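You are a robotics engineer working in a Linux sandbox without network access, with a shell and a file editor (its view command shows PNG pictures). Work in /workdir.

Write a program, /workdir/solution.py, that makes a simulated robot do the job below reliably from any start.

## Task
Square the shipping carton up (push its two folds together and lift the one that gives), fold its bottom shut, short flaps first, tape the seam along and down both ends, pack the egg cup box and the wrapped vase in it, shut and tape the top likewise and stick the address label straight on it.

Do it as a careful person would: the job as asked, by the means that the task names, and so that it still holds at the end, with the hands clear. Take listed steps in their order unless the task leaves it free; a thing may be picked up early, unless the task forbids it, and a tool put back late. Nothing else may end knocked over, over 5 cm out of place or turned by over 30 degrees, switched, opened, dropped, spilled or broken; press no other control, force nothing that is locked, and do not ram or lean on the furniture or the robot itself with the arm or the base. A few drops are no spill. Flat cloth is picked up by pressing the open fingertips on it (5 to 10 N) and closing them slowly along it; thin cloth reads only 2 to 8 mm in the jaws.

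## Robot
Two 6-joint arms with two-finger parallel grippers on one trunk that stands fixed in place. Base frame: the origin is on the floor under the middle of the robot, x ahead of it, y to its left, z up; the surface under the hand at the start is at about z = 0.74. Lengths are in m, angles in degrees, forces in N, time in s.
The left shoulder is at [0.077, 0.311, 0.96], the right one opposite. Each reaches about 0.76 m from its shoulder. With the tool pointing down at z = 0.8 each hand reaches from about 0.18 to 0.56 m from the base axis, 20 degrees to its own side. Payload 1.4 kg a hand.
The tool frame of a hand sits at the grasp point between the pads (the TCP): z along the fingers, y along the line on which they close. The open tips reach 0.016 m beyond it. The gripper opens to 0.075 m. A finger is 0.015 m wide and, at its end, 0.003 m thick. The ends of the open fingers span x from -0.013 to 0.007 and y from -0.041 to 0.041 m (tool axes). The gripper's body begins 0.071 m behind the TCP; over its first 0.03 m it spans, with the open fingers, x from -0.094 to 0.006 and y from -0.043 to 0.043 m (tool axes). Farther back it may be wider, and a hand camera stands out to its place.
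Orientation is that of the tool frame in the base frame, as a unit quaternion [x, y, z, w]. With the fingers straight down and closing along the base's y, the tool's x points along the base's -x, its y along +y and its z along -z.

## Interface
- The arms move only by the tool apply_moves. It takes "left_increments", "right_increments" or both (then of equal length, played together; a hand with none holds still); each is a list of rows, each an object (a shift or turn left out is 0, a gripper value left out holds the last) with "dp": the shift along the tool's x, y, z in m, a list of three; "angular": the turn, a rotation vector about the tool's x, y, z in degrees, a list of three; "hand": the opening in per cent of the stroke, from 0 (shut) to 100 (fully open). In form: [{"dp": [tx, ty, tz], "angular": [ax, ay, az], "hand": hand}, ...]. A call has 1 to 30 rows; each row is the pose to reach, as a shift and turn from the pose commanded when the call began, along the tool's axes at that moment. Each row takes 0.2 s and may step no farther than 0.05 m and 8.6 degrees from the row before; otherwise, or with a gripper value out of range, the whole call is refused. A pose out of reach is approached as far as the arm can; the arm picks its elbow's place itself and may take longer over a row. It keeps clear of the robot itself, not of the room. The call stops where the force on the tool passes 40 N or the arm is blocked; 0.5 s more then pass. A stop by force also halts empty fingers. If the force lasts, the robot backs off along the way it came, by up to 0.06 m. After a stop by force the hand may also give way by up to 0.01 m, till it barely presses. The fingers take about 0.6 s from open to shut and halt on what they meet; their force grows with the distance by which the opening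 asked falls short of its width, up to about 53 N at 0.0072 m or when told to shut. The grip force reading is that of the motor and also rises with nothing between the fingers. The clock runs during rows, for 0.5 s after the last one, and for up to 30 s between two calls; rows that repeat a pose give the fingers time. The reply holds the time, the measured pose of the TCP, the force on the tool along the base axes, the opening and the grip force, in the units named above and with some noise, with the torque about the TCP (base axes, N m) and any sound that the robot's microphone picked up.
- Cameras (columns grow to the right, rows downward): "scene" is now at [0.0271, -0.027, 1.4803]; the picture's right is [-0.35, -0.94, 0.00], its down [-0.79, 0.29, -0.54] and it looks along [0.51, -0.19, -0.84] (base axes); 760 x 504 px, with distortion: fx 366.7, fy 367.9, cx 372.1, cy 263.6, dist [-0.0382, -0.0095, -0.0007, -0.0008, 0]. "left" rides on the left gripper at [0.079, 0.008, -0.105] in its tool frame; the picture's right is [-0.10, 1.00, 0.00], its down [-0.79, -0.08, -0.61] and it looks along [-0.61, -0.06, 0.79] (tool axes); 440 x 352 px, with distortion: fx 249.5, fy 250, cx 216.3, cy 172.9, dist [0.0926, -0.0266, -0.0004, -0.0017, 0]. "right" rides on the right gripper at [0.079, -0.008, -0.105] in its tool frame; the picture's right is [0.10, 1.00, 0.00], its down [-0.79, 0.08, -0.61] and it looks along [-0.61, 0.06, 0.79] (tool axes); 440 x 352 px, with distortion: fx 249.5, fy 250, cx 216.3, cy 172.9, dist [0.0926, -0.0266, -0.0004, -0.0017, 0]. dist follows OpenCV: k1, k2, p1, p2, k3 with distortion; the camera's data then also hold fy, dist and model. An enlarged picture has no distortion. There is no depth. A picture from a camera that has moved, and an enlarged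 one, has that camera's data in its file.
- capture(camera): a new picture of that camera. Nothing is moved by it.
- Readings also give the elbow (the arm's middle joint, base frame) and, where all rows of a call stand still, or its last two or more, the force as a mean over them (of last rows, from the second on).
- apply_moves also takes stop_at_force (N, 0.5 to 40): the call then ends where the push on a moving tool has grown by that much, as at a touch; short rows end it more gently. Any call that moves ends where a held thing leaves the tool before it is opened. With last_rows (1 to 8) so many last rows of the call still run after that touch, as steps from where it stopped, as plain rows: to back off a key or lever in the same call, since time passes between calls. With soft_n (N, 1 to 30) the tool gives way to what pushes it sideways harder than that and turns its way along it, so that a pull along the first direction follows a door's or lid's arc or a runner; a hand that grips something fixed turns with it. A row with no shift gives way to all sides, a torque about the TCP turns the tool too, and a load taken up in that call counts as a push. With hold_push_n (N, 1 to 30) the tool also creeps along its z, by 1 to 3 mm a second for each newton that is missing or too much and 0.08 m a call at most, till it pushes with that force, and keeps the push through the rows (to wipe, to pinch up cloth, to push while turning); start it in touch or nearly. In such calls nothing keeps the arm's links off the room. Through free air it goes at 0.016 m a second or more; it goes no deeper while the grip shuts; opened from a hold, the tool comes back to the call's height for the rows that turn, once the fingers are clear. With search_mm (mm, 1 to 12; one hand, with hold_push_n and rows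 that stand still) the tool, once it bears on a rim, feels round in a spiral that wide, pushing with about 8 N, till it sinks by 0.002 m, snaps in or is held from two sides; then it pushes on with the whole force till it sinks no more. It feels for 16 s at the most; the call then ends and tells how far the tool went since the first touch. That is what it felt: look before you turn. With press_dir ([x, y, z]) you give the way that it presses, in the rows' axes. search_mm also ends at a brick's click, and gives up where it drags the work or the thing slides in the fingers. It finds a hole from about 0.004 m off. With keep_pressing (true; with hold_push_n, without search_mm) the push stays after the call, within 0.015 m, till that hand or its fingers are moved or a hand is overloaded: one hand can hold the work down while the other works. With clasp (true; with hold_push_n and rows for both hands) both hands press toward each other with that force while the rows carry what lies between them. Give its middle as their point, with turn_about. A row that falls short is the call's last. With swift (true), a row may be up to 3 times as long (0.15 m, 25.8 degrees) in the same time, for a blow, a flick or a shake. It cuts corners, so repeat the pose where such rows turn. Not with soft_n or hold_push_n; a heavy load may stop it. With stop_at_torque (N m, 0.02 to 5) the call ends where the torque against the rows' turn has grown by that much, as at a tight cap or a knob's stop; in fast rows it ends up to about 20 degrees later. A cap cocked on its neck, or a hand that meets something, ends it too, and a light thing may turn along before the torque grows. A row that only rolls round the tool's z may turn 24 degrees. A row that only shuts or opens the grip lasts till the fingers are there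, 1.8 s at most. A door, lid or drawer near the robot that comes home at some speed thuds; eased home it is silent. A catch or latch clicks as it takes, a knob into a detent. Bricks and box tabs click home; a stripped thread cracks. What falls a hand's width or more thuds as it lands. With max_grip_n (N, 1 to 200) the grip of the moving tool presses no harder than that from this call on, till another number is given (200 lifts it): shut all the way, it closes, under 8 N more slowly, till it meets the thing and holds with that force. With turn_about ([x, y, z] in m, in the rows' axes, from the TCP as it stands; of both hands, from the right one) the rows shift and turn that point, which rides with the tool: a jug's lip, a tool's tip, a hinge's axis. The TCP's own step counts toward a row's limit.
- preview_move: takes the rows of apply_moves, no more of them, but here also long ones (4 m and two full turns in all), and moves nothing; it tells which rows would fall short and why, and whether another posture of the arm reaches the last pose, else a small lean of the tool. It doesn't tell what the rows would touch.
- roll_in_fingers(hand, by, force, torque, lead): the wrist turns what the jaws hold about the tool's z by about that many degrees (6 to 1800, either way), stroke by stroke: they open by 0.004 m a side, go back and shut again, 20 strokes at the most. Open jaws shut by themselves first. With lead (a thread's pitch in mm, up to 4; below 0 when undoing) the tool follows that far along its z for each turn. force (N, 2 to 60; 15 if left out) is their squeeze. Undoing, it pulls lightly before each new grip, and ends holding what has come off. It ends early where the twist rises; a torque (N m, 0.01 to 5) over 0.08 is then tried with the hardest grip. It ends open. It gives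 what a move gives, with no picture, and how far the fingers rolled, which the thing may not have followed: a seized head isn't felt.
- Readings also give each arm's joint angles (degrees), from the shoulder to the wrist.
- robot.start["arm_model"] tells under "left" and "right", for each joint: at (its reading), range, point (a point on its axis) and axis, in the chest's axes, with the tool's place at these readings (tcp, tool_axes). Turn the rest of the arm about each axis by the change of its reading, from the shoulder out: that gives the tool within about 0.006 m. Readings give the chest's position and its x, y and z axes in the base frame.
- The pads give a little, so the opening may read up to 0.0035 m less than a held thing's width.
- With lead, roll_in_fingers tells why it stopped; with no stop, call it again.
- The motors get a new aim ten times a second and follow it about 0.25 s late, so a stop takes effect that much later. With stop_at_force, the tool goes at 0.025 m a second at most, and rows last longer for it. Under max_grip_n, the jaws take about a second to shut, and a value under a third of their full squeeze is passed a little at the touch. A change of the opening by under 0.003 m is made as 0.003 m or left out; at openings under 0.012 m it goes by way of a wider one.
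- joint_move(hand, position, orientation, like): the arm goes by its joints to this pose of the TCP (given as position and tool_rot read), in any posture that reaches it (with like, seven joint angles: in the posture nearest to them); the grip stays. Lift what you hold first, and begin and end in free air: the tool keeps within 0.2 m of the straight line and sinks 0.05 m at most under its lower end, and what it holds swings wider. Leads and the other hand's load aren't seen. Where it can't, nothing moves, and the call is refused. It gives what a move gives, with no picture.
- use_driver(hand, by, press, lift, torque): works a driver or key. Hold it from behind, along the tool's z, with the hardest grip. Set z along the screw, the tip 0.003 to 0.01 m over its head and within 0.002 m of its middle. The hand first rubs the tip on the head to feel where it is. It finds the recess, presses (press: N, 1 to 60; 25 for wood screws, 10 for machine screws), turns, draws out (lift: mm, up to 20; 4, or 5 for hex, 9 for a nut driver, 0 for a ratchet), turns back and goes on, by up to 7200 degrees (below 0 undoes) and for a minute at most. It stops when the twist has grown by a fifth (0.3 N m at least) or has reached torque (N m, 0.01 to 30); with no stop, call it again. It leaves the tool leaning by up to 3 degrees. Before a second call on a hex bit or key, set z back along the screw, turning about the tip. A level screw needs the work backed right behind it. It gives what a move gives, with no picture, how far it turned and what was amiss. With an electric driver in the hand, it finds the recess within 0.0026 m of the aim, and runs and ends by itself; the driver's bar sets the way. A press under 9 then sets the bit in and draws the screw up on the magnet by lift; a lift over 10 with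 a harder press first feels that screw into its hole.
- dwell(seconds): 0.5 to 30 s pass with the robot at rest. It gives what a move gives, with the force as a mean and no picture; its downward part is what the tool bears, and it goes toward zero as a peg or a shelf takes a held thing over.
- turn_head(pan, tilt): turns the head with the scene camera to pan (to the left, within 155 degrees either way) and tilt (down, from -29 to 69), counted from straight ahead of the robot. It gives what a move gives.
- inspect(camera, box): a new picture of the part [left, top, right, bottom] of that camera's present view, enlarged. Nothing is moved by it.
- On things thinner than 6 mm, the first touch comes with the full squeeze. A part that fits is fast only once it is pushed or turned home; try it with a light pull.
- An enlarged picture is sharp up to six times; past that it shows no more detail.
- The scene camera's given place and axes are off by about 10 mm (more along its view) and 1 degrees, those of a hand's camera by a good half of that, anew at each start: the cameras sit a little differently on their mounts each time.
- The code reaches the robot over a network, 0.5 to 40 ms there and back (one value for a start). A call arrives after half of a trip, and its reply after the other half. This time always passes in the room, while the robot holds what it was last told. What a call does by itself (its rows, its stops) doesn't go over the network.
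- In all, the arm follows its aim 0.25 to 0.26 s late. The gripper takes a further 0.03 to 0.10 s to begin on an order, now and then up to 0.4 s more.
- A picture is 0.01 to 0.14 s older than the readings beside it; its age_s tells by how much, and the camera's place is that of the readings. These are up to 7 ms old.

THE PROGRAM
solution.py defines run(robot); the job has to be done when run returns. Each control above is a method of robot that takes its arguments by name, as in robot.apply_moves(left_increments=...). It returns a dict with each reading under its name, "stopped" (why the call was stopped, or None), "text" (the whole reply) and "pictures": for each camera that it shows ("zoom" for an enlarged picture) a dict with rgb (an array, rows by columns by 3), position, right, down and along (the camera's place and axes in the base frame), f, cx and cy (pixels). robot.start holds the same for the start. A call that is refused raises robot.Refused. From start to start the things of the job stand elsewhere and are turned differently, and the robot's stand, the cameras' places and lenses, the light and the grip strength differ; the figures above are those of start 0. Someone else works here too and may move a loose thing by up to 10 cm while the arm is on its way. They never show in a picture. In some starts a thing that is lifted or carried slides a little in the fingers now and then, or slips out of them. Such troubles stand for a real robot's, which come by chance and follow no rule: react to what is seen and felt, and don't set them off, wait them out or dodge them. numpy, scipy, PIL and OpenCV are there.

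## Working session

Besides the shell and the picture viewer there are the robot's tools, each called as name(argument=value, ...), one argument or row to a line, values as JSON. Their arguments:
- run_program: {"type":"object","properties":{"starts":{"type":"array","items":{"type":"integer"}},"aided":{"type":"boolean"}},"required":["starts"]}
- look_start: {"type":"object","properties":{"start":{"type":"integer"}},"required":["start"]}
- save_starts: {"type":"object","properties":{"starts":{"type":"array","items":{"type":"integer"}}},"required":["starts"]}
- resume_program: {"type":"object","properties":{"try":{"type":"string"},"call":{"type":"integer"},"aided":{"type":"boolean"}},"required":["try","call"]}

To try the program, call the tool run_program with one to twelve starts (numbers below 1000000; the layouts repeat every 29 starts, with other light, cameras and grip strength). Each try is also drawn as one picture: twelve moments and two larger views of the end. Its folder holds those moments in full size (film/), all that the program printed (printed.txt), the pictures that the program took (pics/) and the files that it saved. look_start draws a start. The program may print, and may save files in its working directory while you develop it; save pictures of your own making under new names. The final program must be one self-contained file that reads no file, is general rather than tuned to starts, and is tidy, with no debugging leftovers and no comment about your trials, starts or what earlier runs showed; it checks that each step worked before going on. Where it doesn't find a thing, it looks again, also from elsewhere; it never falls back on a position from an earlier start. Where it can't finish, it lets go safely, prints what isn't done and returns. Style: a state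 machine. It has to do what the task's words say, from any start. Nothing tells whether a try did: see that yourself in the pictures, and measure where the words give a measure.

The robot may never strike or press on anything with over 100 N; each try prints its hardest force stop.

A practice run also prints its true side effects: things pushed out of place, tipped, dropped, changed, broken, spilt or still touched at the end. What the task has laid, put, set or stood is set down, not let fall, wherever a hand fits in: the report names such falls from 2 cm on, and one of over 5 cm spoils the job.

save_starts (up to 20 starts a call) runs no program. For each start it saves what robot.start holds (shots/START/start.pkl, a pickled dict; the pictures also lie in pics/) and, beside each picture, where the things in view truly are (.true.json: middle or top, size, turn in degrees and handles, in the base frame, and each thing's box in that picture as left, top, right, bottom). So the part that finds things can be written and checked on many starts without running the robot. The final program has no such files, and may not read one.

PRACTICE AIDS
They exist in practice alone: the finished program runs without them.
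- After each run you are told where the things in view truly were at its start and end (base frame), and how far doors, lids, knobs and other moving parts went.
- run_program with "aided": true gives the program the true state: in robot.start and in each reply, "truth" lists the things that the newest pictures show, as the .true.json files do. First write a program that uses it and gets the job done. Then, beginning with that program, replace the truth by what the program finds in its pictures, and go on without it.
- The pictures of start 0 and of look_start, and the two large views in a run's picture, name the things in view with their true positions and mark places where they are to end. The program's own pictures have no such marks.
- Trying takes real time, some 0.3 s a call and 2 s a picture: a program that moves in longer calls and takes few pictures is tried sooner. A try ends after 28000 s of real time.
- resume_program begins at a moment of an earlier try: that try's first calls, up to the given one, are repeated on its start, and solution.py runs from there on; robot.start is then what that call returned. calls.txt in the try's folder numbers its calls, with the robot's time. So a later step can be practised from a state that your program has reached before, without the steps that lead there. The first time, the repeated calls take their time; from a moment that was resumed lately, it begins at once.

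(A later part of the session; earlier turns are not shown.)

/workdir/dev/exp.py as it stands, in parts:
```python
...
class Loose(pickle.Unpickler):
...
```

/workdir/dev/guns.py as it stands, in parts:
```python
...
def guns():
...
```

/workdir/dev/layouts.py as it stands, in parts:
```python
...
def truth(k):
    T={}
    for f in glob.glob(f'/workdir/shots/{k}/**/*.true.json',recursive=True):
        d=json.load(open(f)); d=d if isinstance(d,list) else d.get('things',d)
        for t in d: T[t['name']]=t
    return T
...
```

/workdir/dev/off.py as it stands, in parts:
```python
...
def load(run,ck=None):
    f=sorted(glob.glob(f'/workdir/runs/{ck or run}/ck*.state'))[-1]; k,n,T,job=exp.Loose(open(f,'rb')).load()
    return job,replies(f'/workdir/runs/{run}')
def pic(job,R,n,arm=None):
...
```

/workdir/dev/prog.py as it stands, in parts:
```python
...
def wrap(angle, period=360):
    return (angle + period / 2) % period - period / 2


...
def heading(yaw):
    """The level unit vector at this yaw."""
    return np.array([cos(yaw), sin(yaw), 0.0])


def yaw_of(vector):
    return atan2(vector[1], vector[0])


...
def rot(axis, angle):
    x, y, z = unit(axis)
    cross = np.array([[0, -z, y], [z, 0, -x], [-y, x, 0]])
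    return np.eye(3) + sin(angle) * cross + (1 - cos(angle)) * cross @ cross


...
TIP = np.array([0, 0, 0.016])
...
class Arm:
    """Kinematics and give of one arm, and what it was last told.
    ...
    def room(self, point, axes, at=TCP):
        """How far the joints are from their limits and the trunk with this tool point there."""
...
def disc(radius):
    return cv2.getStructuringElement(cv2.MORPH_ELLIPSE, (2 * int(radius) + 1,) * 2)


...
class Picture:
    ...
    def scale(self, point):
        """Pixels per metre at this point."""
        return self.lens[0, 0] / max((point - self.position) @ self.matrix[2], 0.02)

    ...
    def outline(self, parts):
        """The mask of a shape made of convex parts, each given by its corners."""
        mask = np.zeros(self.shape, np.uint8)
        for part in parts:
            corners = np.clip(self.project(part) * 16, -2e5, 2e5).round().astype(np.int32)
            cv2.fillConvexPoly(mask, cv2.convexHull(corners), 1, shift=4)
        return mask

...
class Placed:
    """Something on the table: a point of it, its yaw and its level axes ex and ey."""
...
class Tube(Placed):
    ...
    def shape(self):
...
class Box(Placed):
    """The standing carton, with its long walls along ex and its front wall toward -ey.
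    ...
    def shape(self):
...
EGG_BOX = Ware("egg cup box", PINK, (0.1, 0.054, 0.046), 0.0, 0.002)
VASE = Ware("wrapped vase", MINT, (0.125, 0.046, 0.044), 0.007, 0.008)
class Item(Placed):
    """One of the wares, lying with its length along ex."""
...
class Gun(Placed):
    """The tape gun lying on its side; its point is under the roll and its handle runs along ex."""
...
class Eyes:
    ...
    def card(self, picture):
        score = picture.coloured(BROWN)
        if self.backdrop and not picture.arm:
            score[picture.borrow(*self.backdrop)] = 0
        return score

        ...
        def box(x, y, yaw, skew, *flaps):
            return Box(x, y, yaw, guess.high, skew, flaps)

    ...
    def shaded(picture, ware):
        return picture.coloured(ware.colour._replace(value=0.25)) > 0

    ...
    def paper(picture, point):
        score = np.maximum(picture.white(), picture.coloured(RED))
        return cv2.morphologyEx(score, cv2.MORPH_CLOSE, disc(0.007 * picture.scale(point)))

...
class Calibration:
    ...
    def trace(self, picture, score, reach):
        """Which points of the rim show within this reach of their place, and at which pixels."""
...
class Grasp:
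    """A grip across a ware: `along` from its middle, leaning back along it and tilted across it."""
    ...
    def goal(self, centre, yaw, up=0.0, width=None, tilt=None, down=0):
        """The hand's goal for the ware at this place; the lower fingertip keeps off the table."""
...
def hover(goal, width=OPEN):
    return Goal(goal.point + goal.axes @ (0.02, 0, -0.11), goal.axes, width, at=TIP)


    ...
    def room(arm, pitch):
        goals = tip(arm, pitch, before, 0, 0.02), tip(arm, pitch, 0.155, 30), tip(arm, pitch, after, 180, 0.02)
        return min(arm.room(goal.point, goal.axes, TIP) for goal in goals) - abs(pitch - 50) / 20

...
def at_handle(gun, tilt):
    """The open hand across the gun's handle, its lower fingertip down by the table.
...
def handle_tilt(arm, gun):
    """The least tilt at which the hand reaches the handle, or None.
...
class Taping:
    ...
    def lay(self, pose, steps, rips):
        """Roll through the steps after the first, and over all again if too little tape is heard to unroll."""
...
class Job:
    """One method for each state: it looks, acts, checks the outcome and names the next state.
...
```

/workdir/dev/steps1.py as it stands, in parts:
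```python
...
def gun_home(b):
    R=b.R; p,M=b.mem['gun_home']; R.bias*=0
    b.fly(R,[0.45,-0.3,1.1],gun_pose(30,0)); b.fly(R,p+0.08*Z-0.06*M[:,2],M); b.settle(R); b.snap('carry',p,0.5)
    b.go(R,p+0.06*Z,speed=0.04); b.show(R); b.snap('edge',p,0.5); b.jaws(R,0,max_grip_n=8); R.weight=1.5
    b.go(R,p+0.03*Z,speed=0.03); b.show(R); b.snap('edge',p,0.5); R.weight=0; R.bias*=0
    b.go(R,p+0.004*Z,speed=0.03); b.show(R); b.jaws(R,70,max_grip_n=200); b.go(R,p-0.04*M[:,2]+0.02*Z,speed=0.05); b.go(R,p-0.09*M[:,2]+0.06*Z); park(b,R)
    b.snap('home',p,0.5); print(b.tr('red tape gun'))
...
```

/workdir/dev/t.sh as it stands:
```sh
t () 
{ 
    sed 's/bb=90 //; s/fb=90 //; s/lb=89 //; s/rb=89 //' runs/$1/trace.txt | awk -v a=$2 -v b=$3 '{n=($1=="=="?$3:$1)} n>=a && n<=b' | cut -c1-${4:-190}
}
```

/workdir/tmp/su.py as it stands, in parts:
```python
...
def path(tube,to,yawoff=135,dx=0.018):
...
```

View /workdir/tmp/c.png

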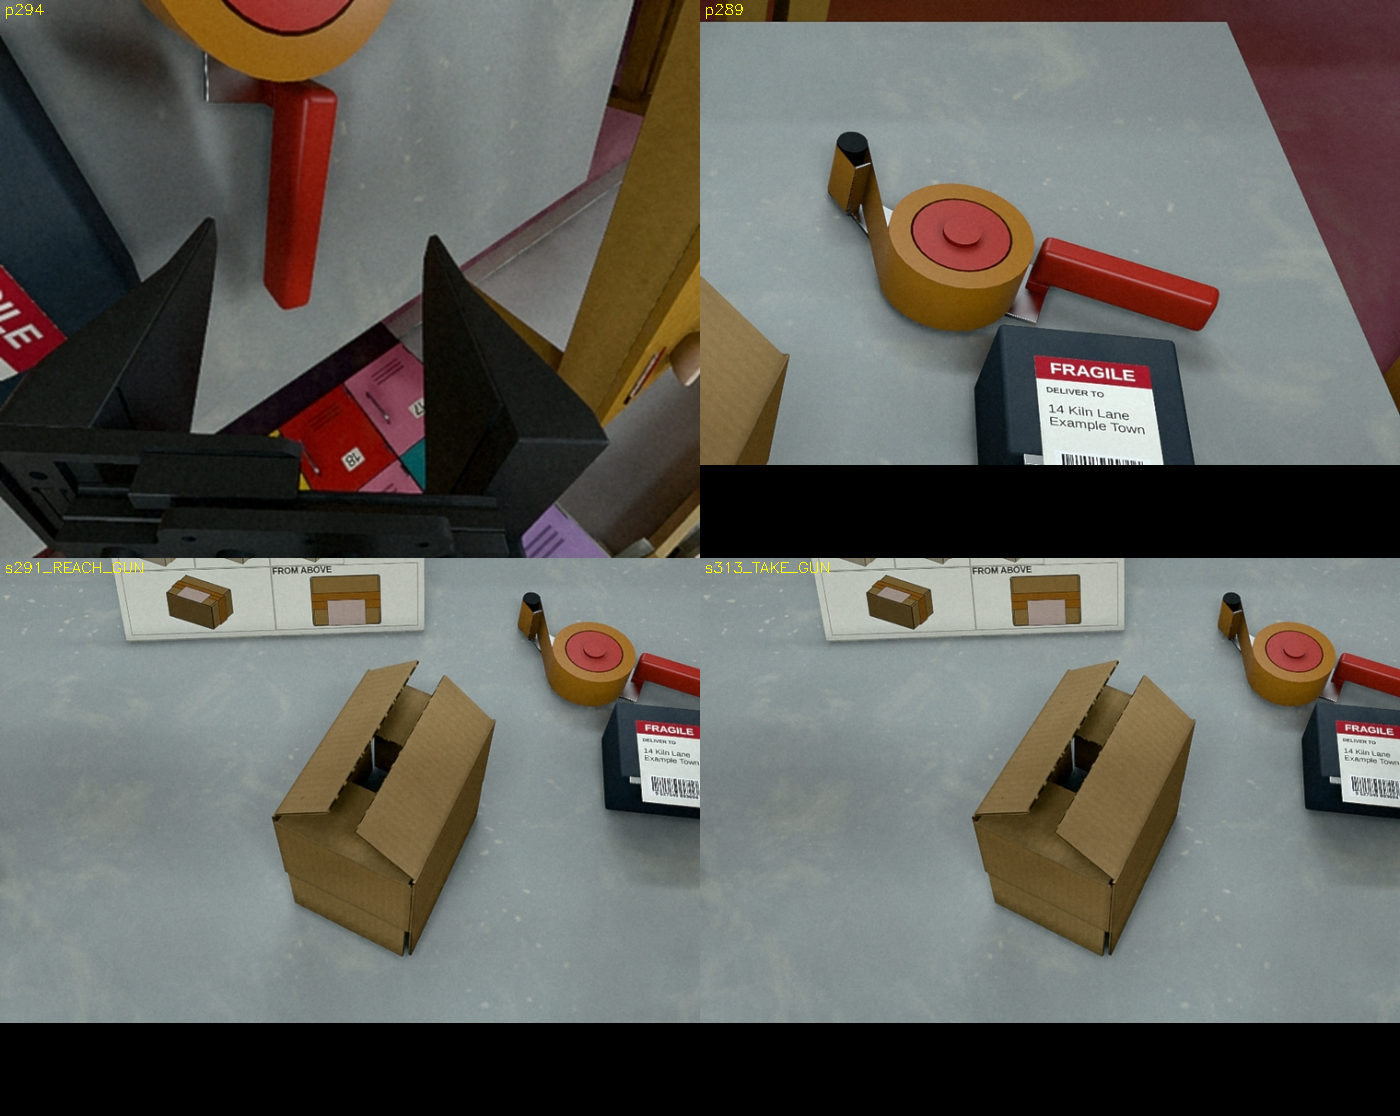

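```bash
cd /workdir; cat dev/guns.py | head -60; cat dev/layouts.py | head -30; sed -n 185,215p dev/src/70_tape.py; cat tmp/lifts.py
```

```text
import sys,glob,json,re,pickle,os; sys.path.insert(0,'/workdir/dev')
from prog import *
def guns():
    if os.path.exists('/workdir/tmp/guns.pkl'): return {k:Gun(*v) for k,v in pickle.load(open('/workdir/tmp/guns.pkl','rb')).items()}
    G={}
    for f in sorted(glob.glob('/workdir/runs/*/pics/*.true.json'))+glob.glob('/workdir/shots/*/pics/*.true.json'):
        k=int(re.search(r'(?:start|shots/)(\d+)',f)[1])%29
        if k in G: continue
        d=json.load(open(f)); d=d if isinstance(d,list) else d.get('things',d)
        for t in d:
            if t['name']=='red tape gun' and t['centre'][2]<0.78:
                yaw=wrap(t['yaw']+180); G[k]=(*Placed(*t['centre'][:2],yaw).at(-0.035,-0.009)[:2],yaw)
    pickle.dump(G,open('/workdir/tmp/guns.pkl','wb')); return guns()
if __name__=='__main__':
    a=Arm('right')
    for k,g in sorted(guns().items()):
        print(k,g.point[:2].round(3),round(g.yaw),'com radial %.3f'%norm((g.at(0.016,0.008)-a.base)[:2]),handle_tilt(a,g),[round(a.room(h.point,h.axes,h.at)) for h in [at_handle(g,33)]], '' if handle_tilt(a,g) else [np.round(x,2).tolist() for x in pull_within_reach(a,g)])
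import sys,json,glob; sys.path.insert(0,'/workdir/dev')
from prog import *
def truth(k):
    T={}
    for f in glob.glob(f'/workdir/shots/{k}/**/*.true.json',recursive=True):
        d=json.load(open(f)); d=d if isinstance(d,list) else d.get('things',d)
        for t in d: T[t['name']]=t
    return T
if __name__=='__main__':
  L=Arm('left')
  for k in range(29):
    T=truth(k); out=[]
    for w in(EGG_BOX,VASE):
        t=T.get(w.name)
        if not t: out.append('   none'); continue
        c=np.array(t['centre']); best=None
        for tilt in sorted(range(-44,45,4),key=abs):
            for lam in range(0,46,5):
                for yaw in(t['yaw'],t['yaw']+180):
                    M=rot(heading(yaw),tilt)@aim(yaw,90-lam)
                    for off in(0,0.02,-0.02):
                        p=c+off*heading(yaw)+0.008*Z
                        if min(L.room(p,M),L.room(p+0.03*Z-0.03*M[:,2],M))>=4 and not best: best=(tilt,lam,off)
            if best: break
        out.append(f"{c[0]:.2f},{c[1]:.2f} r{norm((c-L.base)[:2]):.2f} rel{wrap(t['yaw']-yaw_of(c-L.base),180):4.0f} {best}")
    f=T.get('label feeder'); i=T.get('shipping carton inside')
    print(k,' | '.join(out),'| feeder',f and (np.round(f['centre'][:2],2).tolist(),round(f['yaw'])),'flat',i and (np.round(i['top'][:2],2).tolist(),round(i['yaw'])))
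                cost = abs(far) + abs(turn) / 800 + max(abs(turn) - 10, 0) / 150 + tilt / 2000 + 10 * cramped
                options.append((cost, place, tilt))
                break
    if not options:
        raise Trouble("there is no place to lay the tape gun")
    return min(options, key=lambda option: option[0])[1:]


def lay_gun(rig, held, place, tilt):
    """Stand the gun on the edge of its roll, let it sink onto its side and let go."""
    arm = rig.right

    def tilted(angle, up=0.0, back=0.0, **more):
        point, axes = on_edge(held, place, tilt, angle)
        point[2] = max(point[2], TABLE + Gun.MIDDLE - 0.004)
        return {arm: Goal(point - back * place.ey + up * Z, axes, **more)}

    rig.relax()
    rig.fly({arm: Goal([0.45, -0.3, 1.08], aim(30, 0))}, tilted(tilt, 0.1, 0.03))
    rig.settle(arm)
    rig.move(tilted(tilt, 0.035), speed=0.06)
    rig.settle(arm)
    rig.move(tilted(tilt, 0.012), speed=0.03)
    arm.carry()
    arm.relax()
    rig.move(tilted(tilt, 0.005, push=Z), speed=0.03)
    rig.jaws(arm, 0, force=6)
    rig.move(tilted(tilt / 2, push=0.5 * Z), tilted(0), speed=0.03)
    leave_handle(rig, place)


import sys,re,glob; sys.path.insert(0,'/workdir/dev')
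from off import *
for run in [d.split('/')[-1] for d in sorted(glob.glob('/workdir/runs/'+sys.argv[1]))]:
    L=open(f'/workdir/runs/{run}/trace.txt').read().split('\n')
    job,R=load(run); a=job.rig.right; T={}; by={}
    for name,m,r in R:
        for t in r.get('truth',[]): T[t['name']]=t
        by[m]=(r,dict(T))
    for i,l in enumerate(L):
        if 'lift_gun' in l and re.search(r'w3\d\.',l) and re.search(r'w4\d\.',L[i-1]):
            n=int(l.split()[0]); r,T=by[n]; a.read(r)
            if 'red tape gun' not in T: continue
            t=T['red tape gun']; h=np.array(t['handles'][0]); g=Placed(*h[:2],t['yaw']+180)
            d=a.position-h; tilt=np.degrees(np.arcsin(a.axes[:,2]@g.ey))
            skew=np.degrees(np.arcsin(a.axes[:,2]@g.ex)); tw=np.degrees(np.arcsin(a.axes[:,1]@g.ex))
            nxt=[x for x in L[i:i+8] if 'gun_in_hand' in x]
            print(run[:3],run[9:],n,f"u {d@g.ex*1000:.0f} v {d@g.ey*1000:.0f} z {d[2]*1000:.0f} tilt {tilt:.1f} skew {skew:.1f} tw {tw:.1f} w {a.width*1000:.1f} F {r['right_grasp_force']} ->",L[i+1].split()[-1],nxt[0].split('True' if 'True' in nxt[0] else 'False')[1] if nxt else '')
```

```bash
cd /workdir; cat > tmp/knuckle.py <<'EOF'
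import sys; sys.path.insert(0,'dev')
from prog import *
from guns import guns
from layouts import truth
arm=Arm('right')
def room_behind(fd,g,tilt):
    "distance from lower tip back to the feeder, within a lane -0.012..+0.03 along the handle"
    p=at_handle(g,tilt).point
    for d in np.arange(0,0.25,0.002):
        for a in (-0.01,0.01,0.03,0.05,0.08):
            o=np.abs((p-d*g.ey+a*g.ex-fd.point)@rot(Z,fd.yaw))[:2]
            if (o<0.06).all(): return d
    return 0.25
for k,g in sorted(guns().items()):
    f=None
    for j in (k,k+29,k+58):
        f=f or truth(j).get('label feeder')
    if not f: print(k,'no feeder'); continue
    fd=Placed(*f['centre'][:2],f['yaw'])
    out=heading(yaw_of(g.point-arm.base)); s=''
    for far in np.arange(0,0.1,0.01):
        h=Gun(*(g.point-far*out)[:2],g.yaw); t=handle_tilt(arm,h)
        s+=f' {t or "--"}/{room_behind(fd,h,t or 35)*1000:3.0f}'
    print(f'{k:2d}',g.point[:2].round(2),round(g.yaw),'ask %3.0f'%wrap(yaw_of(out)-105-g.yaw),fd.point[:2].round(2),s)
EOF
python3 tmp/knuckle.py
```

```text
 0 [ 0.57 -0.38] -66 ask -48 [ 0.34 -0.34]  --/250 --/250 --/250 33/250 31/250 31/250 31/250 31/250 31/250 31/250
 4 [ 0.68 -0.27] -83 ask -19 [ 0.37 -0.27]  --/250 --/250 --/250 --/250 34/250 32/250 31/250 31/250 31/250 31/250
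11 [ 0.64 -0.31] -117 ask  11 [ 0.39 -0.28]  31/186 31/178 31/168 31/158 31/152 31/142 31/132 31/122 31/114 31/106
13 [ 0.66 -0.28] -105 ask   2 [ 0.46 -0.29]  31/138 31/132 31/122 31/112 31/102 31/ 92 31/ 80 31/ 72 31/ 72 31/ 72
15 [ 0.55 -0.39] -78 ask -37 [ 0.39 -0.32]  31/250 31/250 31/250 31/250 31/250 31/250 31/250 31/250 31/250 31/250
18 [ 0.64 -0.4 ] -110 ask  -5 [ 0.41 -0.33]  31/250 31/250 31/250 31/250 31/250 31/250 31/250 31/250 31/250 31/250
19 [ 0.66 -0.4 ] -107 ask  -8 [ 0.4  -0.37]  31/222 31/212 31/202 31/192 31/182 31/174 31/164 31/154 31/144 31/134
28 [ 0.59 -0.3 ] -104 ask  -1 [ 0.37 -0.25]  31/248 31/244 31/238 31/232 31/250 31/250 31/250 31/250 31/250 31/250
```

```bash
cd /workdir; cat > tmp/knuckle.py <<'EOF'
import sys,glob,re,pickle,os,json; sys.path.insert(0,'dev')
from prog import *
import exp
arm=Arm('right')
def room_behind(fd,g,tilt):
    p=at_handle(g,tilt).point
    for d in np.arange(0,0.25,0.002):
        for a in (-0.01,0.01,0.03,0.05,0.08):
            o=np.abs((p-d*g.ey+a*g.ex-fd.point)@rot(Z,fd.yaw))[:2]
            if (o<0.06).all(): return d
    return 0.25
def layouts():
    if os.path.exists('tmp/lay.pkl'): return pickle.load(open('tmp/lay.pkl','rb'))
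    D={}
    for r in sorted(glob.glob('runs/1[0-3]*_start*'),reverse=True):
        k=int(r.split('start')[1])%29
        if k in D: continue
        for f in sorted(glob.glob(r+'/ck0[34]*CLEAR*.state'))[:1]:
            try: job=exp.Loose(open(f,'rb')).load()[3]; D[k]=(*job.gun_home.point[:2],job.gun_home.yaw,*job.feeder.point[:2],job.feeder.yaw,r)
            except Exception as e: pass
    pickle.dump(D,open('tmp/lay.pkl','wb')); return D
if __name__=='__main__':
  for k,v in sorted(layouts().items()):
    g=Gun(*v[:3]); fd=Placed(*v[3:6])
    out=heading(yaw_of(g.point-arm.base)); s=''; ask=wrap(yaw_of(out)-105-g.yaw)
    yaw=g.yaw if -9<ask<15 or handle_tilt(arm,g) else g.yaw+ask
    for far in np.arange(0,0.09,0.01):
        h=Gun(*(g.point-far*out)[:2],yaw); t=handle_tilt(arm,h)
        s+=f' {t or "--"}/{room_behind(fd,h,t or 35)*1000:3.0f}'
    print(f'{k:2d}',v[6][5:8],'%.2f %.2f %4d'%v[:3],'ask %3.0f'%ask,'%.2f %.2f %3d'%v[3:6],s)
EOF
python3 tmp/knuckle.py
```

```text
 0 138 0.57 -0.39  -66 ask -48 0.34 -0.35  13  31/182 31/176 31/170 31/164 31/158 31/152 31/144 31/138 31/132
 1 137 0.70 -0.31  -81 ask -25 0.46 -0.31  -4  35/192 33/182 31/170 31/160 31/150 31/144 31/134 31/124 31/114
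 2 137 0.75 -0.28 -113 ask  10 0.48 -0.28  24  --/200 --/192 --/178 35/166 32/160 31/154 31/150 31/144 31/138
 3 137 0.65 -0.35  -70 ask -39 0.48 -0.25  -4  31/250 31/250 31/250 31/250 31/250 31/250 31/250 31/250 31/250
 4 137 0.67 -0.27  -84 ask -17 0.36 -0.27 -33  31/250 31/250 31/250 31/244 31/236 31/226 31/218 31/210 31/200
 5 138 0.64 -0.37 -106 ask  -4 0.42 -0.29  20  31/250 31/250 31/250 31/250 31/250 31/250 31/250 31/250 31/250
 6 138 0.65 -0.39 -106 ask  -7 0.37 -0.35  12  31/250 31/250 31/242 31/234 31/226 31/220 31/212 31/204 31/196
 7 138 0.74 -0.32 -112 ask   6 0.40 -0.28 -11  --/250 --/250 35/250 33/248 31/236 31/226 31/220 31/210 31/200
 8 138 0.74 -0.28 -112 ask  10 0.54 -0.33  -7  --/126 --/116 34/106 32/ 94 31/ 84 31/ 74 31/ 64 31/ 58 31/ 48
 9 138 0.71 -0.34  -92 ask -16 0.48 -0.34  11  --/160 35/150 32/138 31/128 31/122 31/118 31/112 31/106 31/102
10 138 0.73 -0.32 -105 ask  -2 0.44 -0.28 -15  --/250 --/248 --/238 --/228 33/218 31/250 31/250 31/250 31/250
11 138 0.63 -0.31 -117 ask  11 0.39 -0.29 -19  31/184 31/174 31/164 31/156 31/148 31/138 31/130 31/120 31/110
12 138 0.74 -0.34  -69 ask -39 0.41 -0.27 -27  --/250 --/250 --/250 --/250 --/250 33/250 31/250 31/242 31/234
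13 133 0.66 -0.28 -104 ask   2 0.46 -0.29   2  31/138 31/130 31/122 31/112 31/102 31/ 90 31/ 80 31/ 70 31/ 64
14 138 0.77 -0.26  -63 ask -39 0.45 -0.27  30  --/250 --/250 --/246 --/238 --/232 --/224 --/218 --/210 34/204
15 137 0.54 -0.38  -78 ask -36 0.38 -0.32  -8  31/250 31/250 31/250 31/250 31/250 31/250 31/250 31/250 31/250
16 134 0.62 -0.37  -87 ask -25 0.48 -0.34   9  31/146 31/140 31/134 31/130 31/124 31/118 31/112 31/108 31/102
17 137 0.74 -0.32  -99 ask  -7 0.47 -0.33 -19  --/236 --/226 --/218 --/208 --/198 --/188 --/178 33/168 31/158
18 134 0.65 -0.40 -109 ask  -5 0.41 -0.33  -4  31/250 31/250 31/250 31/250 31/250 31/250 31/250 31/250 31/250
19 137 0.65 -0.40 -107 ask  -7 0.39 -0.37 -19  31/224 31/214 31/204 31/194 31/184 31/174 31/164 31/156 31/146
20 138 0.80 -0.37  -87 ask -23 0.38 -0.34 -16  --/250 --/250 --/250 --/250 --/250 --/250 --/250 --/250 --/250
21 134 0.64 -0.30  -82 ask -23 0.37 -0.26  16  31/250 31/250 31/250 31/250 31/250 31/246 31/240 31/236 31/230
22 137 0.77 -0.32  -84 ask -22 0.50 -0.29  -2  --/220 --/210 --/200 --/190 --/180 --/174 --/176 --/176 33/178
23 138 0.69 -0.26  -82 ask -19 0.52 -0.21   6  33/250 31/250 31/250 31/250 31/250 31/250 31/250 31/250 31/250
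24 134 0.63 -0.30 -116 ask  11 0.37 -0.28 -25  31/208 31/200 31/190 31/182 31/172 31/164 31/154 31/146 31/136
25 134 0.70 -0.35 -111 ask   3 0.43 -0.33 -13  34/218 32/208 31/196 31/186 31/176 31/170 31/160 31/150 31/140
26 137 0.78 -0.22 -104 ask   6 0.51 -0.23  -2  --/214 --/204 --/194 --/184 --/174 --/166 --/158 35/148 32/138
27 134 0.76 -0.32  -99 ask  -6 0.41 -0.26   4  --/250 --/250 --/250 --/250 --/250 --/250 --/250 --/250 34/250
28 137 0.59 -0.30 -103 ask  -1 0.37 -0.26  18  31/244 31/238 31/232 31/226 31/220 31/250 31/250 31/250 31/250
```

```bash
cd /workdir; . dev/t.sh; t 138_start2908 360 800 170 | grep "lift_gun\|lay_gun\|leave_h\|find_gun\|==.*GUN\|TIDY" | cut -c1-130
```

```text
360 lift_gun:1928 | r [0.686,-0.369,0.737] d[0,2,-4] r3 F[-7,0,18] w41.6
361 lift_gun:1930 | r [0.697,-0.375,0.761] d[2,0,-5] r3 F[-4,-2,16] w35.1
362 lift_gun:1937 | r [0.681,-0.371,0.823] d[-3,-1,-13] r1 F[3,-1,-4] w21.8
363 lift_gun:1943 | r [0.64,-0.355,0.904] d[-4,-2,-12] r1 F[1,0,-4] w21.8
365 lift_gun:1944 | r [0.46,-0.271,1.147] d[0,-1,-3] r1 F[0,-1,-4] w21.8
== SET_GUN 368
== LAY_GUN 442
445 lay_gun:1981 | r [0.638,-0.345,0.889] d[-6,0,-7] r1 F[-4,0,-4] w21.8
446 lay_gun:1982 | r [0.644,-0.347,0.899] d[0,-2,3] r0 F[0,0,-3] w21.8
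447 lay_gun:1982 | r [0.643,-0.347,0.897] d[0,-2,2] r1 F[-1,0,-5] w21.8
448 lay_gun:1983 | r [0.669,-0.359,0.828] d[-2,-1,-3] r1 F[-4,2,-4] w21.8
449 lay_gun:1984 | r [0.67,-0.359,0.829] d[0,-1,-2] r0 F[-3,1,-4] w21.8
450 lay_gun:1985 | r [0.675,-0.359,0.815] d[4,-2,7] r1 F[0,0,-3] w21.8
451 lay_gun:1988 | r [0.664,-0.358,0.795] d[-7,-1,-6] r2 F[0,0,0] w21.8
452 lay_gun:1989 | r [0.664,-0.359,0.795] d[-7,-1,-6] r2 F[0,0,0] w22.1
453 lay_gun:1990 | r [0.689,-0.362,0.775] d[0,5,10] r2 F[-4,0,2] w23.7
454 leave_handle:1907 | r [0.682,-0.355,0.755] d[0,0,4] r1 F[-5,0,1] w74.9
455 leave_handle:1909 | r [0.588,-0.314,0.966] d[3,-1,1] r0 F[3,0,1] w74.9
456 leave_handle:1911 | r [0.33,-0.36,1.003] d[0,0,3] r1 F[1,-1,1] w74.9
== REACH_GUN2 631
634 find_gun ([0.707, -0.26], -114) err [-4.0, 3.0] -0.6
== TAKE_GUN2 637
638 lift_gun:1922 | r [0.639,-0.334,0.83] d[-1,0,-1] r1 F[-3,1,0] w74.9
640 lift_gun:1924 | r [0.666,-0.347,0.764] d[-1,-1,1] r0 F[-3,0,0] w74.9
641 lift_gun:1926 | r [0.673,-0.348,0.75] d[1,0,1] r1 F[-4,2,1] w74.9
642 lift_gun:1926 | r [0.682,-0.353,0.75] d[0,-1,2] r0 F[-4,1,1] w74.9
643 lift_gun:1927 | r [0.69,-0.356,0.743] d[0,0,1] r0 F[-4,1,0] w74.9
644 lift_gun:1928 | r [0.694,-0.358,0.741] d[4,-2,0] r1 F[4,0,3] w41.3
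645 lift_gun:1930 | r [0.701,-0.363,0.765] d[2,-2,-1] r0 F[3,-1,4] w35.1
646 lift_gun:1937 | r [0.685,-0.357,0.823] d[-3,-1,-13] r1 F[3,0,-5] w21.8
647 lift_gun:1943 | r [0.647,-0.341,0.906] d[-1,-2,-10] r1 F[2,-1,-4] w21.8
649 lift_gun:1944 | r [0.46,-0.271,1.149] d[0,-1,-1] r1 F[0,-1,-3] w21.8
== SET_GUN2 652
== LAY_GUN2 724
727 lay_gun:1981 | r [0.668,-0.351,0.896] d[-6,-1,-7] r1 F[-2,0,-4] w21.8
728 lay_gun:1982 | r [0.676,-0.351,0.907] d[2,-1,5] r1 F[-3,0,-4] w21.8
729 lay_gun:1982 | r [0.675,-0.351,0.905] d[1,-1,2] r0 F[-2,0,-4] w21.8
730 lay_gun:1983 | r [0.698,-0.359,0.834] d[-3,3,-4] r1 F[-2,-1,-4] w21.8
731 lay_gun:1984 | r [0.701,-0.361,0.838] d[0,1,1] r0 F[-1,1,-3] w21.8
732 lay_gun:1985 | r [0.705,-0.361,0.822] d[4,1,7] r1 F[0,0,-3] w21.8
733 lay_gun:1988 | r [0.695,-0.361,0.802] d[-7,1,-6] r2 F[-1,1,-1] w21.8
734 lay_gun:1989 | r [0.695,-0.361,0.802] d[-6,1,-6] r2 F[-1,-1,0] w22.1
735 lay_gun:1990 | r [0.731,-0.368,0.775] d[3,5,10] r2 F[-5,1,3] w22.4
736 leave_handle:1907 | r [0.726,-0.364,0.75] d[-2,3,0] r1 F[-4,1,1] w74.9
737 leave_handle:1909 | r [0.627,-0.324,0.968] d[3,-2,1] r1 F[2,0,0] w74.9
738 leave_handle:1911 | r [0.33,-0.361,1.001] d[0,-1,1] r1 F[0,0,1] w74.9
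```

```bash
cd /workdir; . dev/t.sh; cat runs/138_start2907/printed.txt | cut -c1-200 | head -20; t 138_start2907 700 1100 170 | grep "lay_gun\|leave_h\|find_gun\|==\|shove\|draw_gun\|gun_in" | cut -c1-130 | tail -90
```

```text
  ! 175 right hand out of reach, approached as far as the arm can: row 1 (row 1: the arm can't take that pose from this posture; short by 0.0 m and 3.0 degrees)
Trouble while trying to stand the carton up: the right arm is in the robot's own way.
  ~ 429 heard: snap
  ~ 710 heard: snap, rip
  ~ 716 heard: snap
Trouble while trying to lay the tape gun down: the move was stopped: stopped in row 5 (right hand): the held thing left the tool; the commanded pose is now the measured one.
Trouble while trying to put the tape gun back: the move was stopped: stopped in row 6 (right hand): the arm was blocked (hand on something outside); the commanded pose is now the measured one.
Trouble while trying to put the tape gun back: the move was stopped: stopped in row 6 (right hand): the arm was blocked (hand on something outside); the commanded pose is now the measured one.
Could not put the tape gun back.
 SURVEY@0 CLEAR@39 CLEAR@62 DRAW_IN@83 OPEN_UP@109 SQUARE@131 SQUARE@160 STAND_UP@163 STAND_UP@183 FOLD_SHORT@187 FOLD_LONG@221 REACH_GUN@257 REACH_GUN@273 REACH_GUN@287 REACH_GUN@302 REACH_GUN@316 RE
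== TAPE_DOWN2 705
== CUT_TAPE2 712
== CHECK_TAPE2 718
== LAY_GUN2 728
729 gun_in_hand False [ 0.1   -0.015  1.052]true out 0.101 deep -0.007 swing 1
730 lay_gun:1981 | r [0.657,-0.396,0.903] d[-4,-2,-4] r1 F[-2,0,-4] w21.8
731 lay_gun:1982 | r [0.661,-0.396,0.908] d[0,-2,1] r1 F[-2,0,-3] w21.8
732 lay_gun:1983 | r [0.704,-0.398,0.9] d[0,0,0] r0 F[-2,0,0] w0.0
== LAY_GUN2 741
== TAKE_LABEL2 743
== STICK_LABEL2 780
== RUB_LABEL2 799
== TIDY2 815
818 find_gun ([0.819, -0.337], -63) err [-10.0, -2.0] -0.7
820 draw_gun:1823 | r [0.77,-0.36,0.868] d[-4,-2,-6] r2 F[-2,0,1] w0.0
822 draw_gun:1825 | r [0.801,-0.364,0.822] d[-1,-4,3] r1 F[-4,1,1] w0.0
823 draw_gun:1826 | r [0.787,-0.358,0.828] d[0,-2,4] r0 F[-5,1,2] w0.0
824 draw_gun:1826 | r [0.787,-0.354,0.825] d[0,2,1] r0 F[-5,0,2] w0.0
825 draw_gun:1827 | r [0.817,-0.36,0.797] d[0,0,0] r0 F[4,-1,0] w0.0
== TIDY2 835
838 find_gun ([0.812, -0.337], -65) err [-11.0, -2.0] -0.1
840 draw_gun:1823 | r [0.767,-0.36,0.869] d[-4,-2,-5] r1 F[-3,0,-1] w0.0
842 draw_gun:1825 | r [0.797,-0.364,0.821] d[-1,-4,2] r1 F[-4,0,2] w0.0
843 draw_gun:1826 | r [0.786,-0.355,0.831] d[2,1,6] r1 F[-5,1,2] w0.0
844 draw_gun:1826 | r [0.784,-0.354,0.824] d[0,2,-1] r0 F[-2,-1,0] w0.0
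845 draw_gun:1827 | r [0.812,-0.359,0.795] d[1,2,1] r1 F[-1,0,4] w0.0
846 draw_gun:1829 | r [0.789,-0.332,0.796] d[3,-6,2] r2 F[4,-1,2] w0.0
847 draw_gun:1831 | r [0.752,-0.33,0.867] d[2,-4,-7] r1 F[3,0,-1] w0.0
848 draw_gun:1832 | r [0.332,-0.358,1.004] d[2,2,4] r2 F[1,0,0] w0.0
== TIDY2 850
853 find_gun ([0.803, -0.321], -69) err [-10.0, -2.0] -0.7
855 draw_gun:1823 | r [0.769,-0.345,0.869] d[-4,-2,-5] r1 F[-4,0,0] w0.0
857 draw_gun:1825 | r [0.799,-0.348,0.821] d[-2,-3,2] r1 F[-4,0,2] w0.0
858 draw_gun:1826 | r [0.788,-0.342,0.832] d[1,-1,7] r1 F[-4,0,1] w0.0
859 draw_gun:1826 | r [0.787,-0.341,0.825] d[1,0,0] r0 F[-4,0,0] w0.0
860 draw_gun:1827 | r [0.816,-0.346,0.797] d[0,0,1] r0 F[3,0,0] w0.0
== TIDY2 870
873 find_gun ([0.792, -0.32], -71) err [-10.0, -0.0] 0.0
875 draw_gun:1823 | r [0.768,-0.35,0.872] d[-3,-2,-2] r1 F[-4,0,1] w0.0
877 draw_gun:1825 | r [0.799,-0.354,0.822] d[0,-4,3] r1 F[-4,1,1] w0.0
878 draw_gun:1826 | r [0.785,-0.348,0.828] d[1,-1,3] r0 F[-6,0,1] w0.0
879 draw_gun:1826 | r [0.784,-0.346,0.827] d[0,1,2] r0 F[-3,0,1] w0.0
880 draw_gun:1827 | r [0.811,-0.35,0.795] d[0,1,1] r0 F[-4,0,4] w0.0
881 draw_gun:1829 | r [0.77,-0.346,0.796] d[2,4,2] r2 F[4,0,2] w0.0
882 draw_gun:1831 | r [0.733,-0.343,0.866] d[1,4,-8] r1 F[3,-1,-1] w0.0
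883 draw_gun:1832 | r [0.334,-0.361,1.004] d[4,-1,4] r2 F[0,1,1] w0.0
== TIDY2 885
888 find_gun ([0.777, -0.319], -77) err [-10.0, -1.0] -0.9
890 draw_gun:1823 | r [0.759,-0.349,0.861] d[-6,-2,-13] r2 F[-4,0,1] w0.0
892 draw_gun:1825 | r [0.79,-0.352,0.822] d[-2,-4,3] r1 F[-5,1,0] w0.0
893 draw_gun:1826 | r [0.778,-0.349,0.827] d[1,-1,3] r1 F[-5,1,2] w0.0
894 draw_gun:1826 | r [0.778,-0.347,0.826] d[1,1,2] r0 F[-4,1,1] w0.0
895 draw_gun:1827 | r [0.806,-0.349,0.793] d[1,1,-1] r1 F[-1,-1,3] w0.0
896 draw_gun:1829 | r [0.764,-0.346,0.796] d[2,3,2] r2 F[2,0,3] w0.0
897 draw_gun:1831 | r [0.729,-0.339,0.869] d[3,7,-5] r1 F[3,-1,-1] w0.0
898 draw_gun:1832 | r [0.333,-0.358,1.005] d[3,2,5] r2 F[0,1,1] w0.0
== TIDY2 900
903 find_gun ([0.754, -0.313], -86) err [-10.0, 0.0] -0.9
905 draw_gun:1823 | r [0.734,-0.342,0.863] d[-7,-1,-11] r3 F[-3,0,0] w0.0
907 draw_gun:1825 | r [0.768,-0.345,0.821] d[-1,-3,2] r1 F[-4,1,0] w0.0
908 draw_gun:1826 | r [0.756,-0.344,0.831] d[1,-2,4] r0 F[-4,2,1] w0.0
909 draw_gun:1826 | r [0.755,-0.34,0.827] d[0,2,0] r0 F[-2,1,1] w0.0
910 draw_gun:1827 | r [0.782,-0.341,0.795] d[0,2,1] r1 F[-5,0,4] w0.0
911 draw_gun:1829 | r [0.744,-0.338,0.796] d[5,4,2] r2 F[4,-1,2] w0.0
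912 draw_gun:1831 | r [0.705,-0.333,0.864] d[1,7,-10] r1 F[2,0,-1] w0.0
913 draw_gun:1832 | r [0.333,-0.358,1.004] d[3,2,4] r2 F[0,0,2] w0.0
== TIDY2 915
918 find_gun ([0.739, -0.309], -87) err [-9.0, 0.0] -0.5
920 draw_gun:1823 | r [0.72,-0.338,0.865] d[-7,0,-9] r2 F[-3,1,0] w0.0
922 draw_gun:1825 | r [0.752,-0.341,0.819] d[-2,-2,0] r1 F[-5,0,0] w0.0
923 draw_gun:1826 | r [0.743,-0.339,0.833] d[0,0,4] r0 F[-4,0,2] w0.0
924 draw_gun:1826 | r [0.742,-0.339,0.828] d[-1,0,-2] r0 F[-4,0,0] w0.0
925 draw_gun:1827 | r [0.768,-0.34,0.793] d[1,-1,-1] r0 F[-3,0,4] w0.0
926 draw_gun:1829 | r [0.729,-0.335,0.795] d[5,4,1] r2 F[2,0,3] w0.0
927 draw_gun:1831 | r [0.693,-0.33,0.868] d[4,7,-6] r1 F[4,0,0] w0.0
928 draw_gun:1832 | r [0.331,-0.359,1.003] d[1,1,3] r2 F[0,0,0] w0.0
== TIDY2 930
933 find_gun ([0.738, -0.309], -87) err [-9.0, 1.0] -1.0
935 draw_gun:1823 | r [0.718,-0.338,0.865] d[-7,-1,-9] r2 F[-4,1,-1] w0.0
937 draw_gun:1825 | r [0.753,-0.342,0.823] d[0,-3,4] r1 F[-4,0,0] w0.0
938 draw_gun:1826 | r [0.742,-0.339,0.833] d[1,0,4] r0 F[-5,1,1] w0.0
939 draw_gun:1826 | r [0.74,-0.338,0.828] d[-1,1,-1] r0 F[-2,0,0] w0.0
940 draw_gun:1827 | r [0.765,-0.34,0.794] d[0,0,0] r0 F[-3,0,5] w0.0
941 draw_gun:1829 | r [0.727,-0.335,0.795] d[5,4,1] r2 F[4,-1,3] w0.0
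942 draw_gun:1831 | r [0.689,-0.332,0.863] d[2,5,-11] r1 F[3,0,-1] w0.0
943 draw_gun:1832 | r [0.332,-0.359,1.004] d[2,1,4] r2 F[0,0,1] w0.0
== GIVE_UP 944
```

```bash
cd /workdir; python3 - <<'EOF'
import sys; sys.path.insert(0,'dev')
from prog import *
arm=Arm('left')
for P in Job.PARKING:
  for w in (VASE,EGG_BOX):
    it=Item(w,*P)
    for al in (-0.016,0,0.016):
        g=Grasp(w,0,0,al); a=g.goal(it.centre,it.yaw); h=hover(a)
        print(P,w.name,al,[round(arm.room(x.point,x.axes,TIP)) for x in (a,h)])
EOF
```

```text
(0.31, 0.58, 40) wrapped vase -0.016 [47, 29]
(0.31, 0.58, 40) wrapped vase 0 [44, 27]
(0.31, 0.58, 40) wrapped vase 0.016 [42, 25]
(0.31, 0.58, 40) egg cup box -0.016 [46, 27]
(0.31, 0.58, 40) egg cup box 0 [43, 26]
(0.31, 0.58, 40) egg cup box 0.016 [41, 23]
(0.42, 0.49, 40) wrapped vase -0.016 [42, 25]
(0.42, 0.49, 40) wrapped vase 0 [39, 23]
(0.42, 0.49, 40) wrapped vase 0.016 [36, 20]
(0.42, 0.49, 40) egg cup box -0.016 [41, 23]
(0.42, 0.49, 40) egg cup box 0 [38, 21]
(0.42, 0.49, 40) egg cup box 0.016 [35, 19]
```

```bash
cd /workdir; cat > tmp/bq.py <<'EOF'
import sys,re,glob,time; sys.path.insert(0,'/workdir/dev')
from off import *
def quality(job,p,box):
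    e=job.eyes; score=e.card(p)
    others=(e.paper(p,box.point)>0) if min(box.flaps)>65 else e.shaded(p,EGG_BOX)|e.shaded(p,VASE)
    score[others&(p.outline(box.shape())>0)]=0
    inside=p.outline(box.shape()); scale=p.scale(np.vstack(box.shape()).mean(0))/1000
    around=cv2.dilate(inside,disc(12*scale+2))>cv2.dilate(inside,disc(3*scale+1)); seen=score!=0
    return [round(float((score[q]>0).sum()/max((seen&q).sum(),0.3*q.sum(),1)),3) for q in (inside>0,around)]
for run in sys.argv[1:]:
    job,R=load(run); high=0.179; out=[]
    for l in open(f'runs/{run}/trace.txt'):
        m=re.match(r'(\d+) find_box \(\[(.*?)\], (-?\d+)\) skew (-?\d+) flaps \[(.*?)\] err \[(.*?)\] (\S+).*front \[(.*?)\]',l)
        if not m: continue
        high=0.179 if float(m[8].split(',')[2])>0.83 else 0.11
        b=Box(*eval(m[2]),int(m[3]),high,int(m[4]),eval(m[5]))
        try: p=pic(job,R,int(m[1]))
        except Exception as e: continue
        bad=np.abs(eval(m[6])).max()>8 or abs(float(m[7]))>4
        out.append(f"{m[1]}:{'BAD' if bad else ''}%.2f/%.2f"%tuple(quality(job,p,b)))
    print(run,*out)
EOF
python3 tmp/bq.py 138_start2912 138_start2900 134_start1186 133_start1166 138_start2905 138_start2908 138_start2920 137_start1161 137_start1179 137_start1182
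```

```text
138_start2912 210:0.98/0.00 213:0.98/0.00 225:0.99/0.00 248:0.99/0.00 261:0.95/0.00 285:0.95/0.00 288:0.96/0.00 303:0.96/0.00 329:0.96/0.00 395:0.96/0.00 466:0.99/0.00 484:0.99/0.00 486:0.99/0.00 500:0.99/0.00 513:0.99/0.37 518:0.98/0.00 532:0.98/0.00 547:0.97/0.00 561:0.96/0.00 576:0.94/0.00 581:0.94/0.00 593:0.98/0.00 616:0.98/0.00 627:0.95/0.00 673:0.97/0.00 687:BAD0.84/0.10 702:BAD0.86/0.09 717:BAD0.88/0.13 731:BAD0.94/0.07 743:BAD0.95/0.11 756:BAD0.95/0.11 768:BAD0.95/0.10 794:0.96/0.00
138_start2900 183:BAD1.00/0.75 186:BAD0.99/0.53 199:BAD1.00/0.74 215:BAD1.00/0.76 229:BAD1.00/0.75 242:BAD1.00/0.75 258:BAD1.00/0.81Traceback (most recent call last):
  File "/workdir/tmp/bq.py", line 11, in <module>
    job,R=load(run); high=0.179; out=[]
          ~~~~^^^^^
  File "/workdir/dev/off.py", line 7, in load
    f=sorted(glob.glob(f'/workdir/runs/{ck or run}/ck*.state'))[-1]; k,n,T,job=exp.Loose(open(f,'rb')).load()
                                                                               ~~~~~~~~~~~~~~~~~~~~~~~~~~~~^^
TypeError: Ware.__new__() missing 1 required positional argument: 'grip_depth'
```

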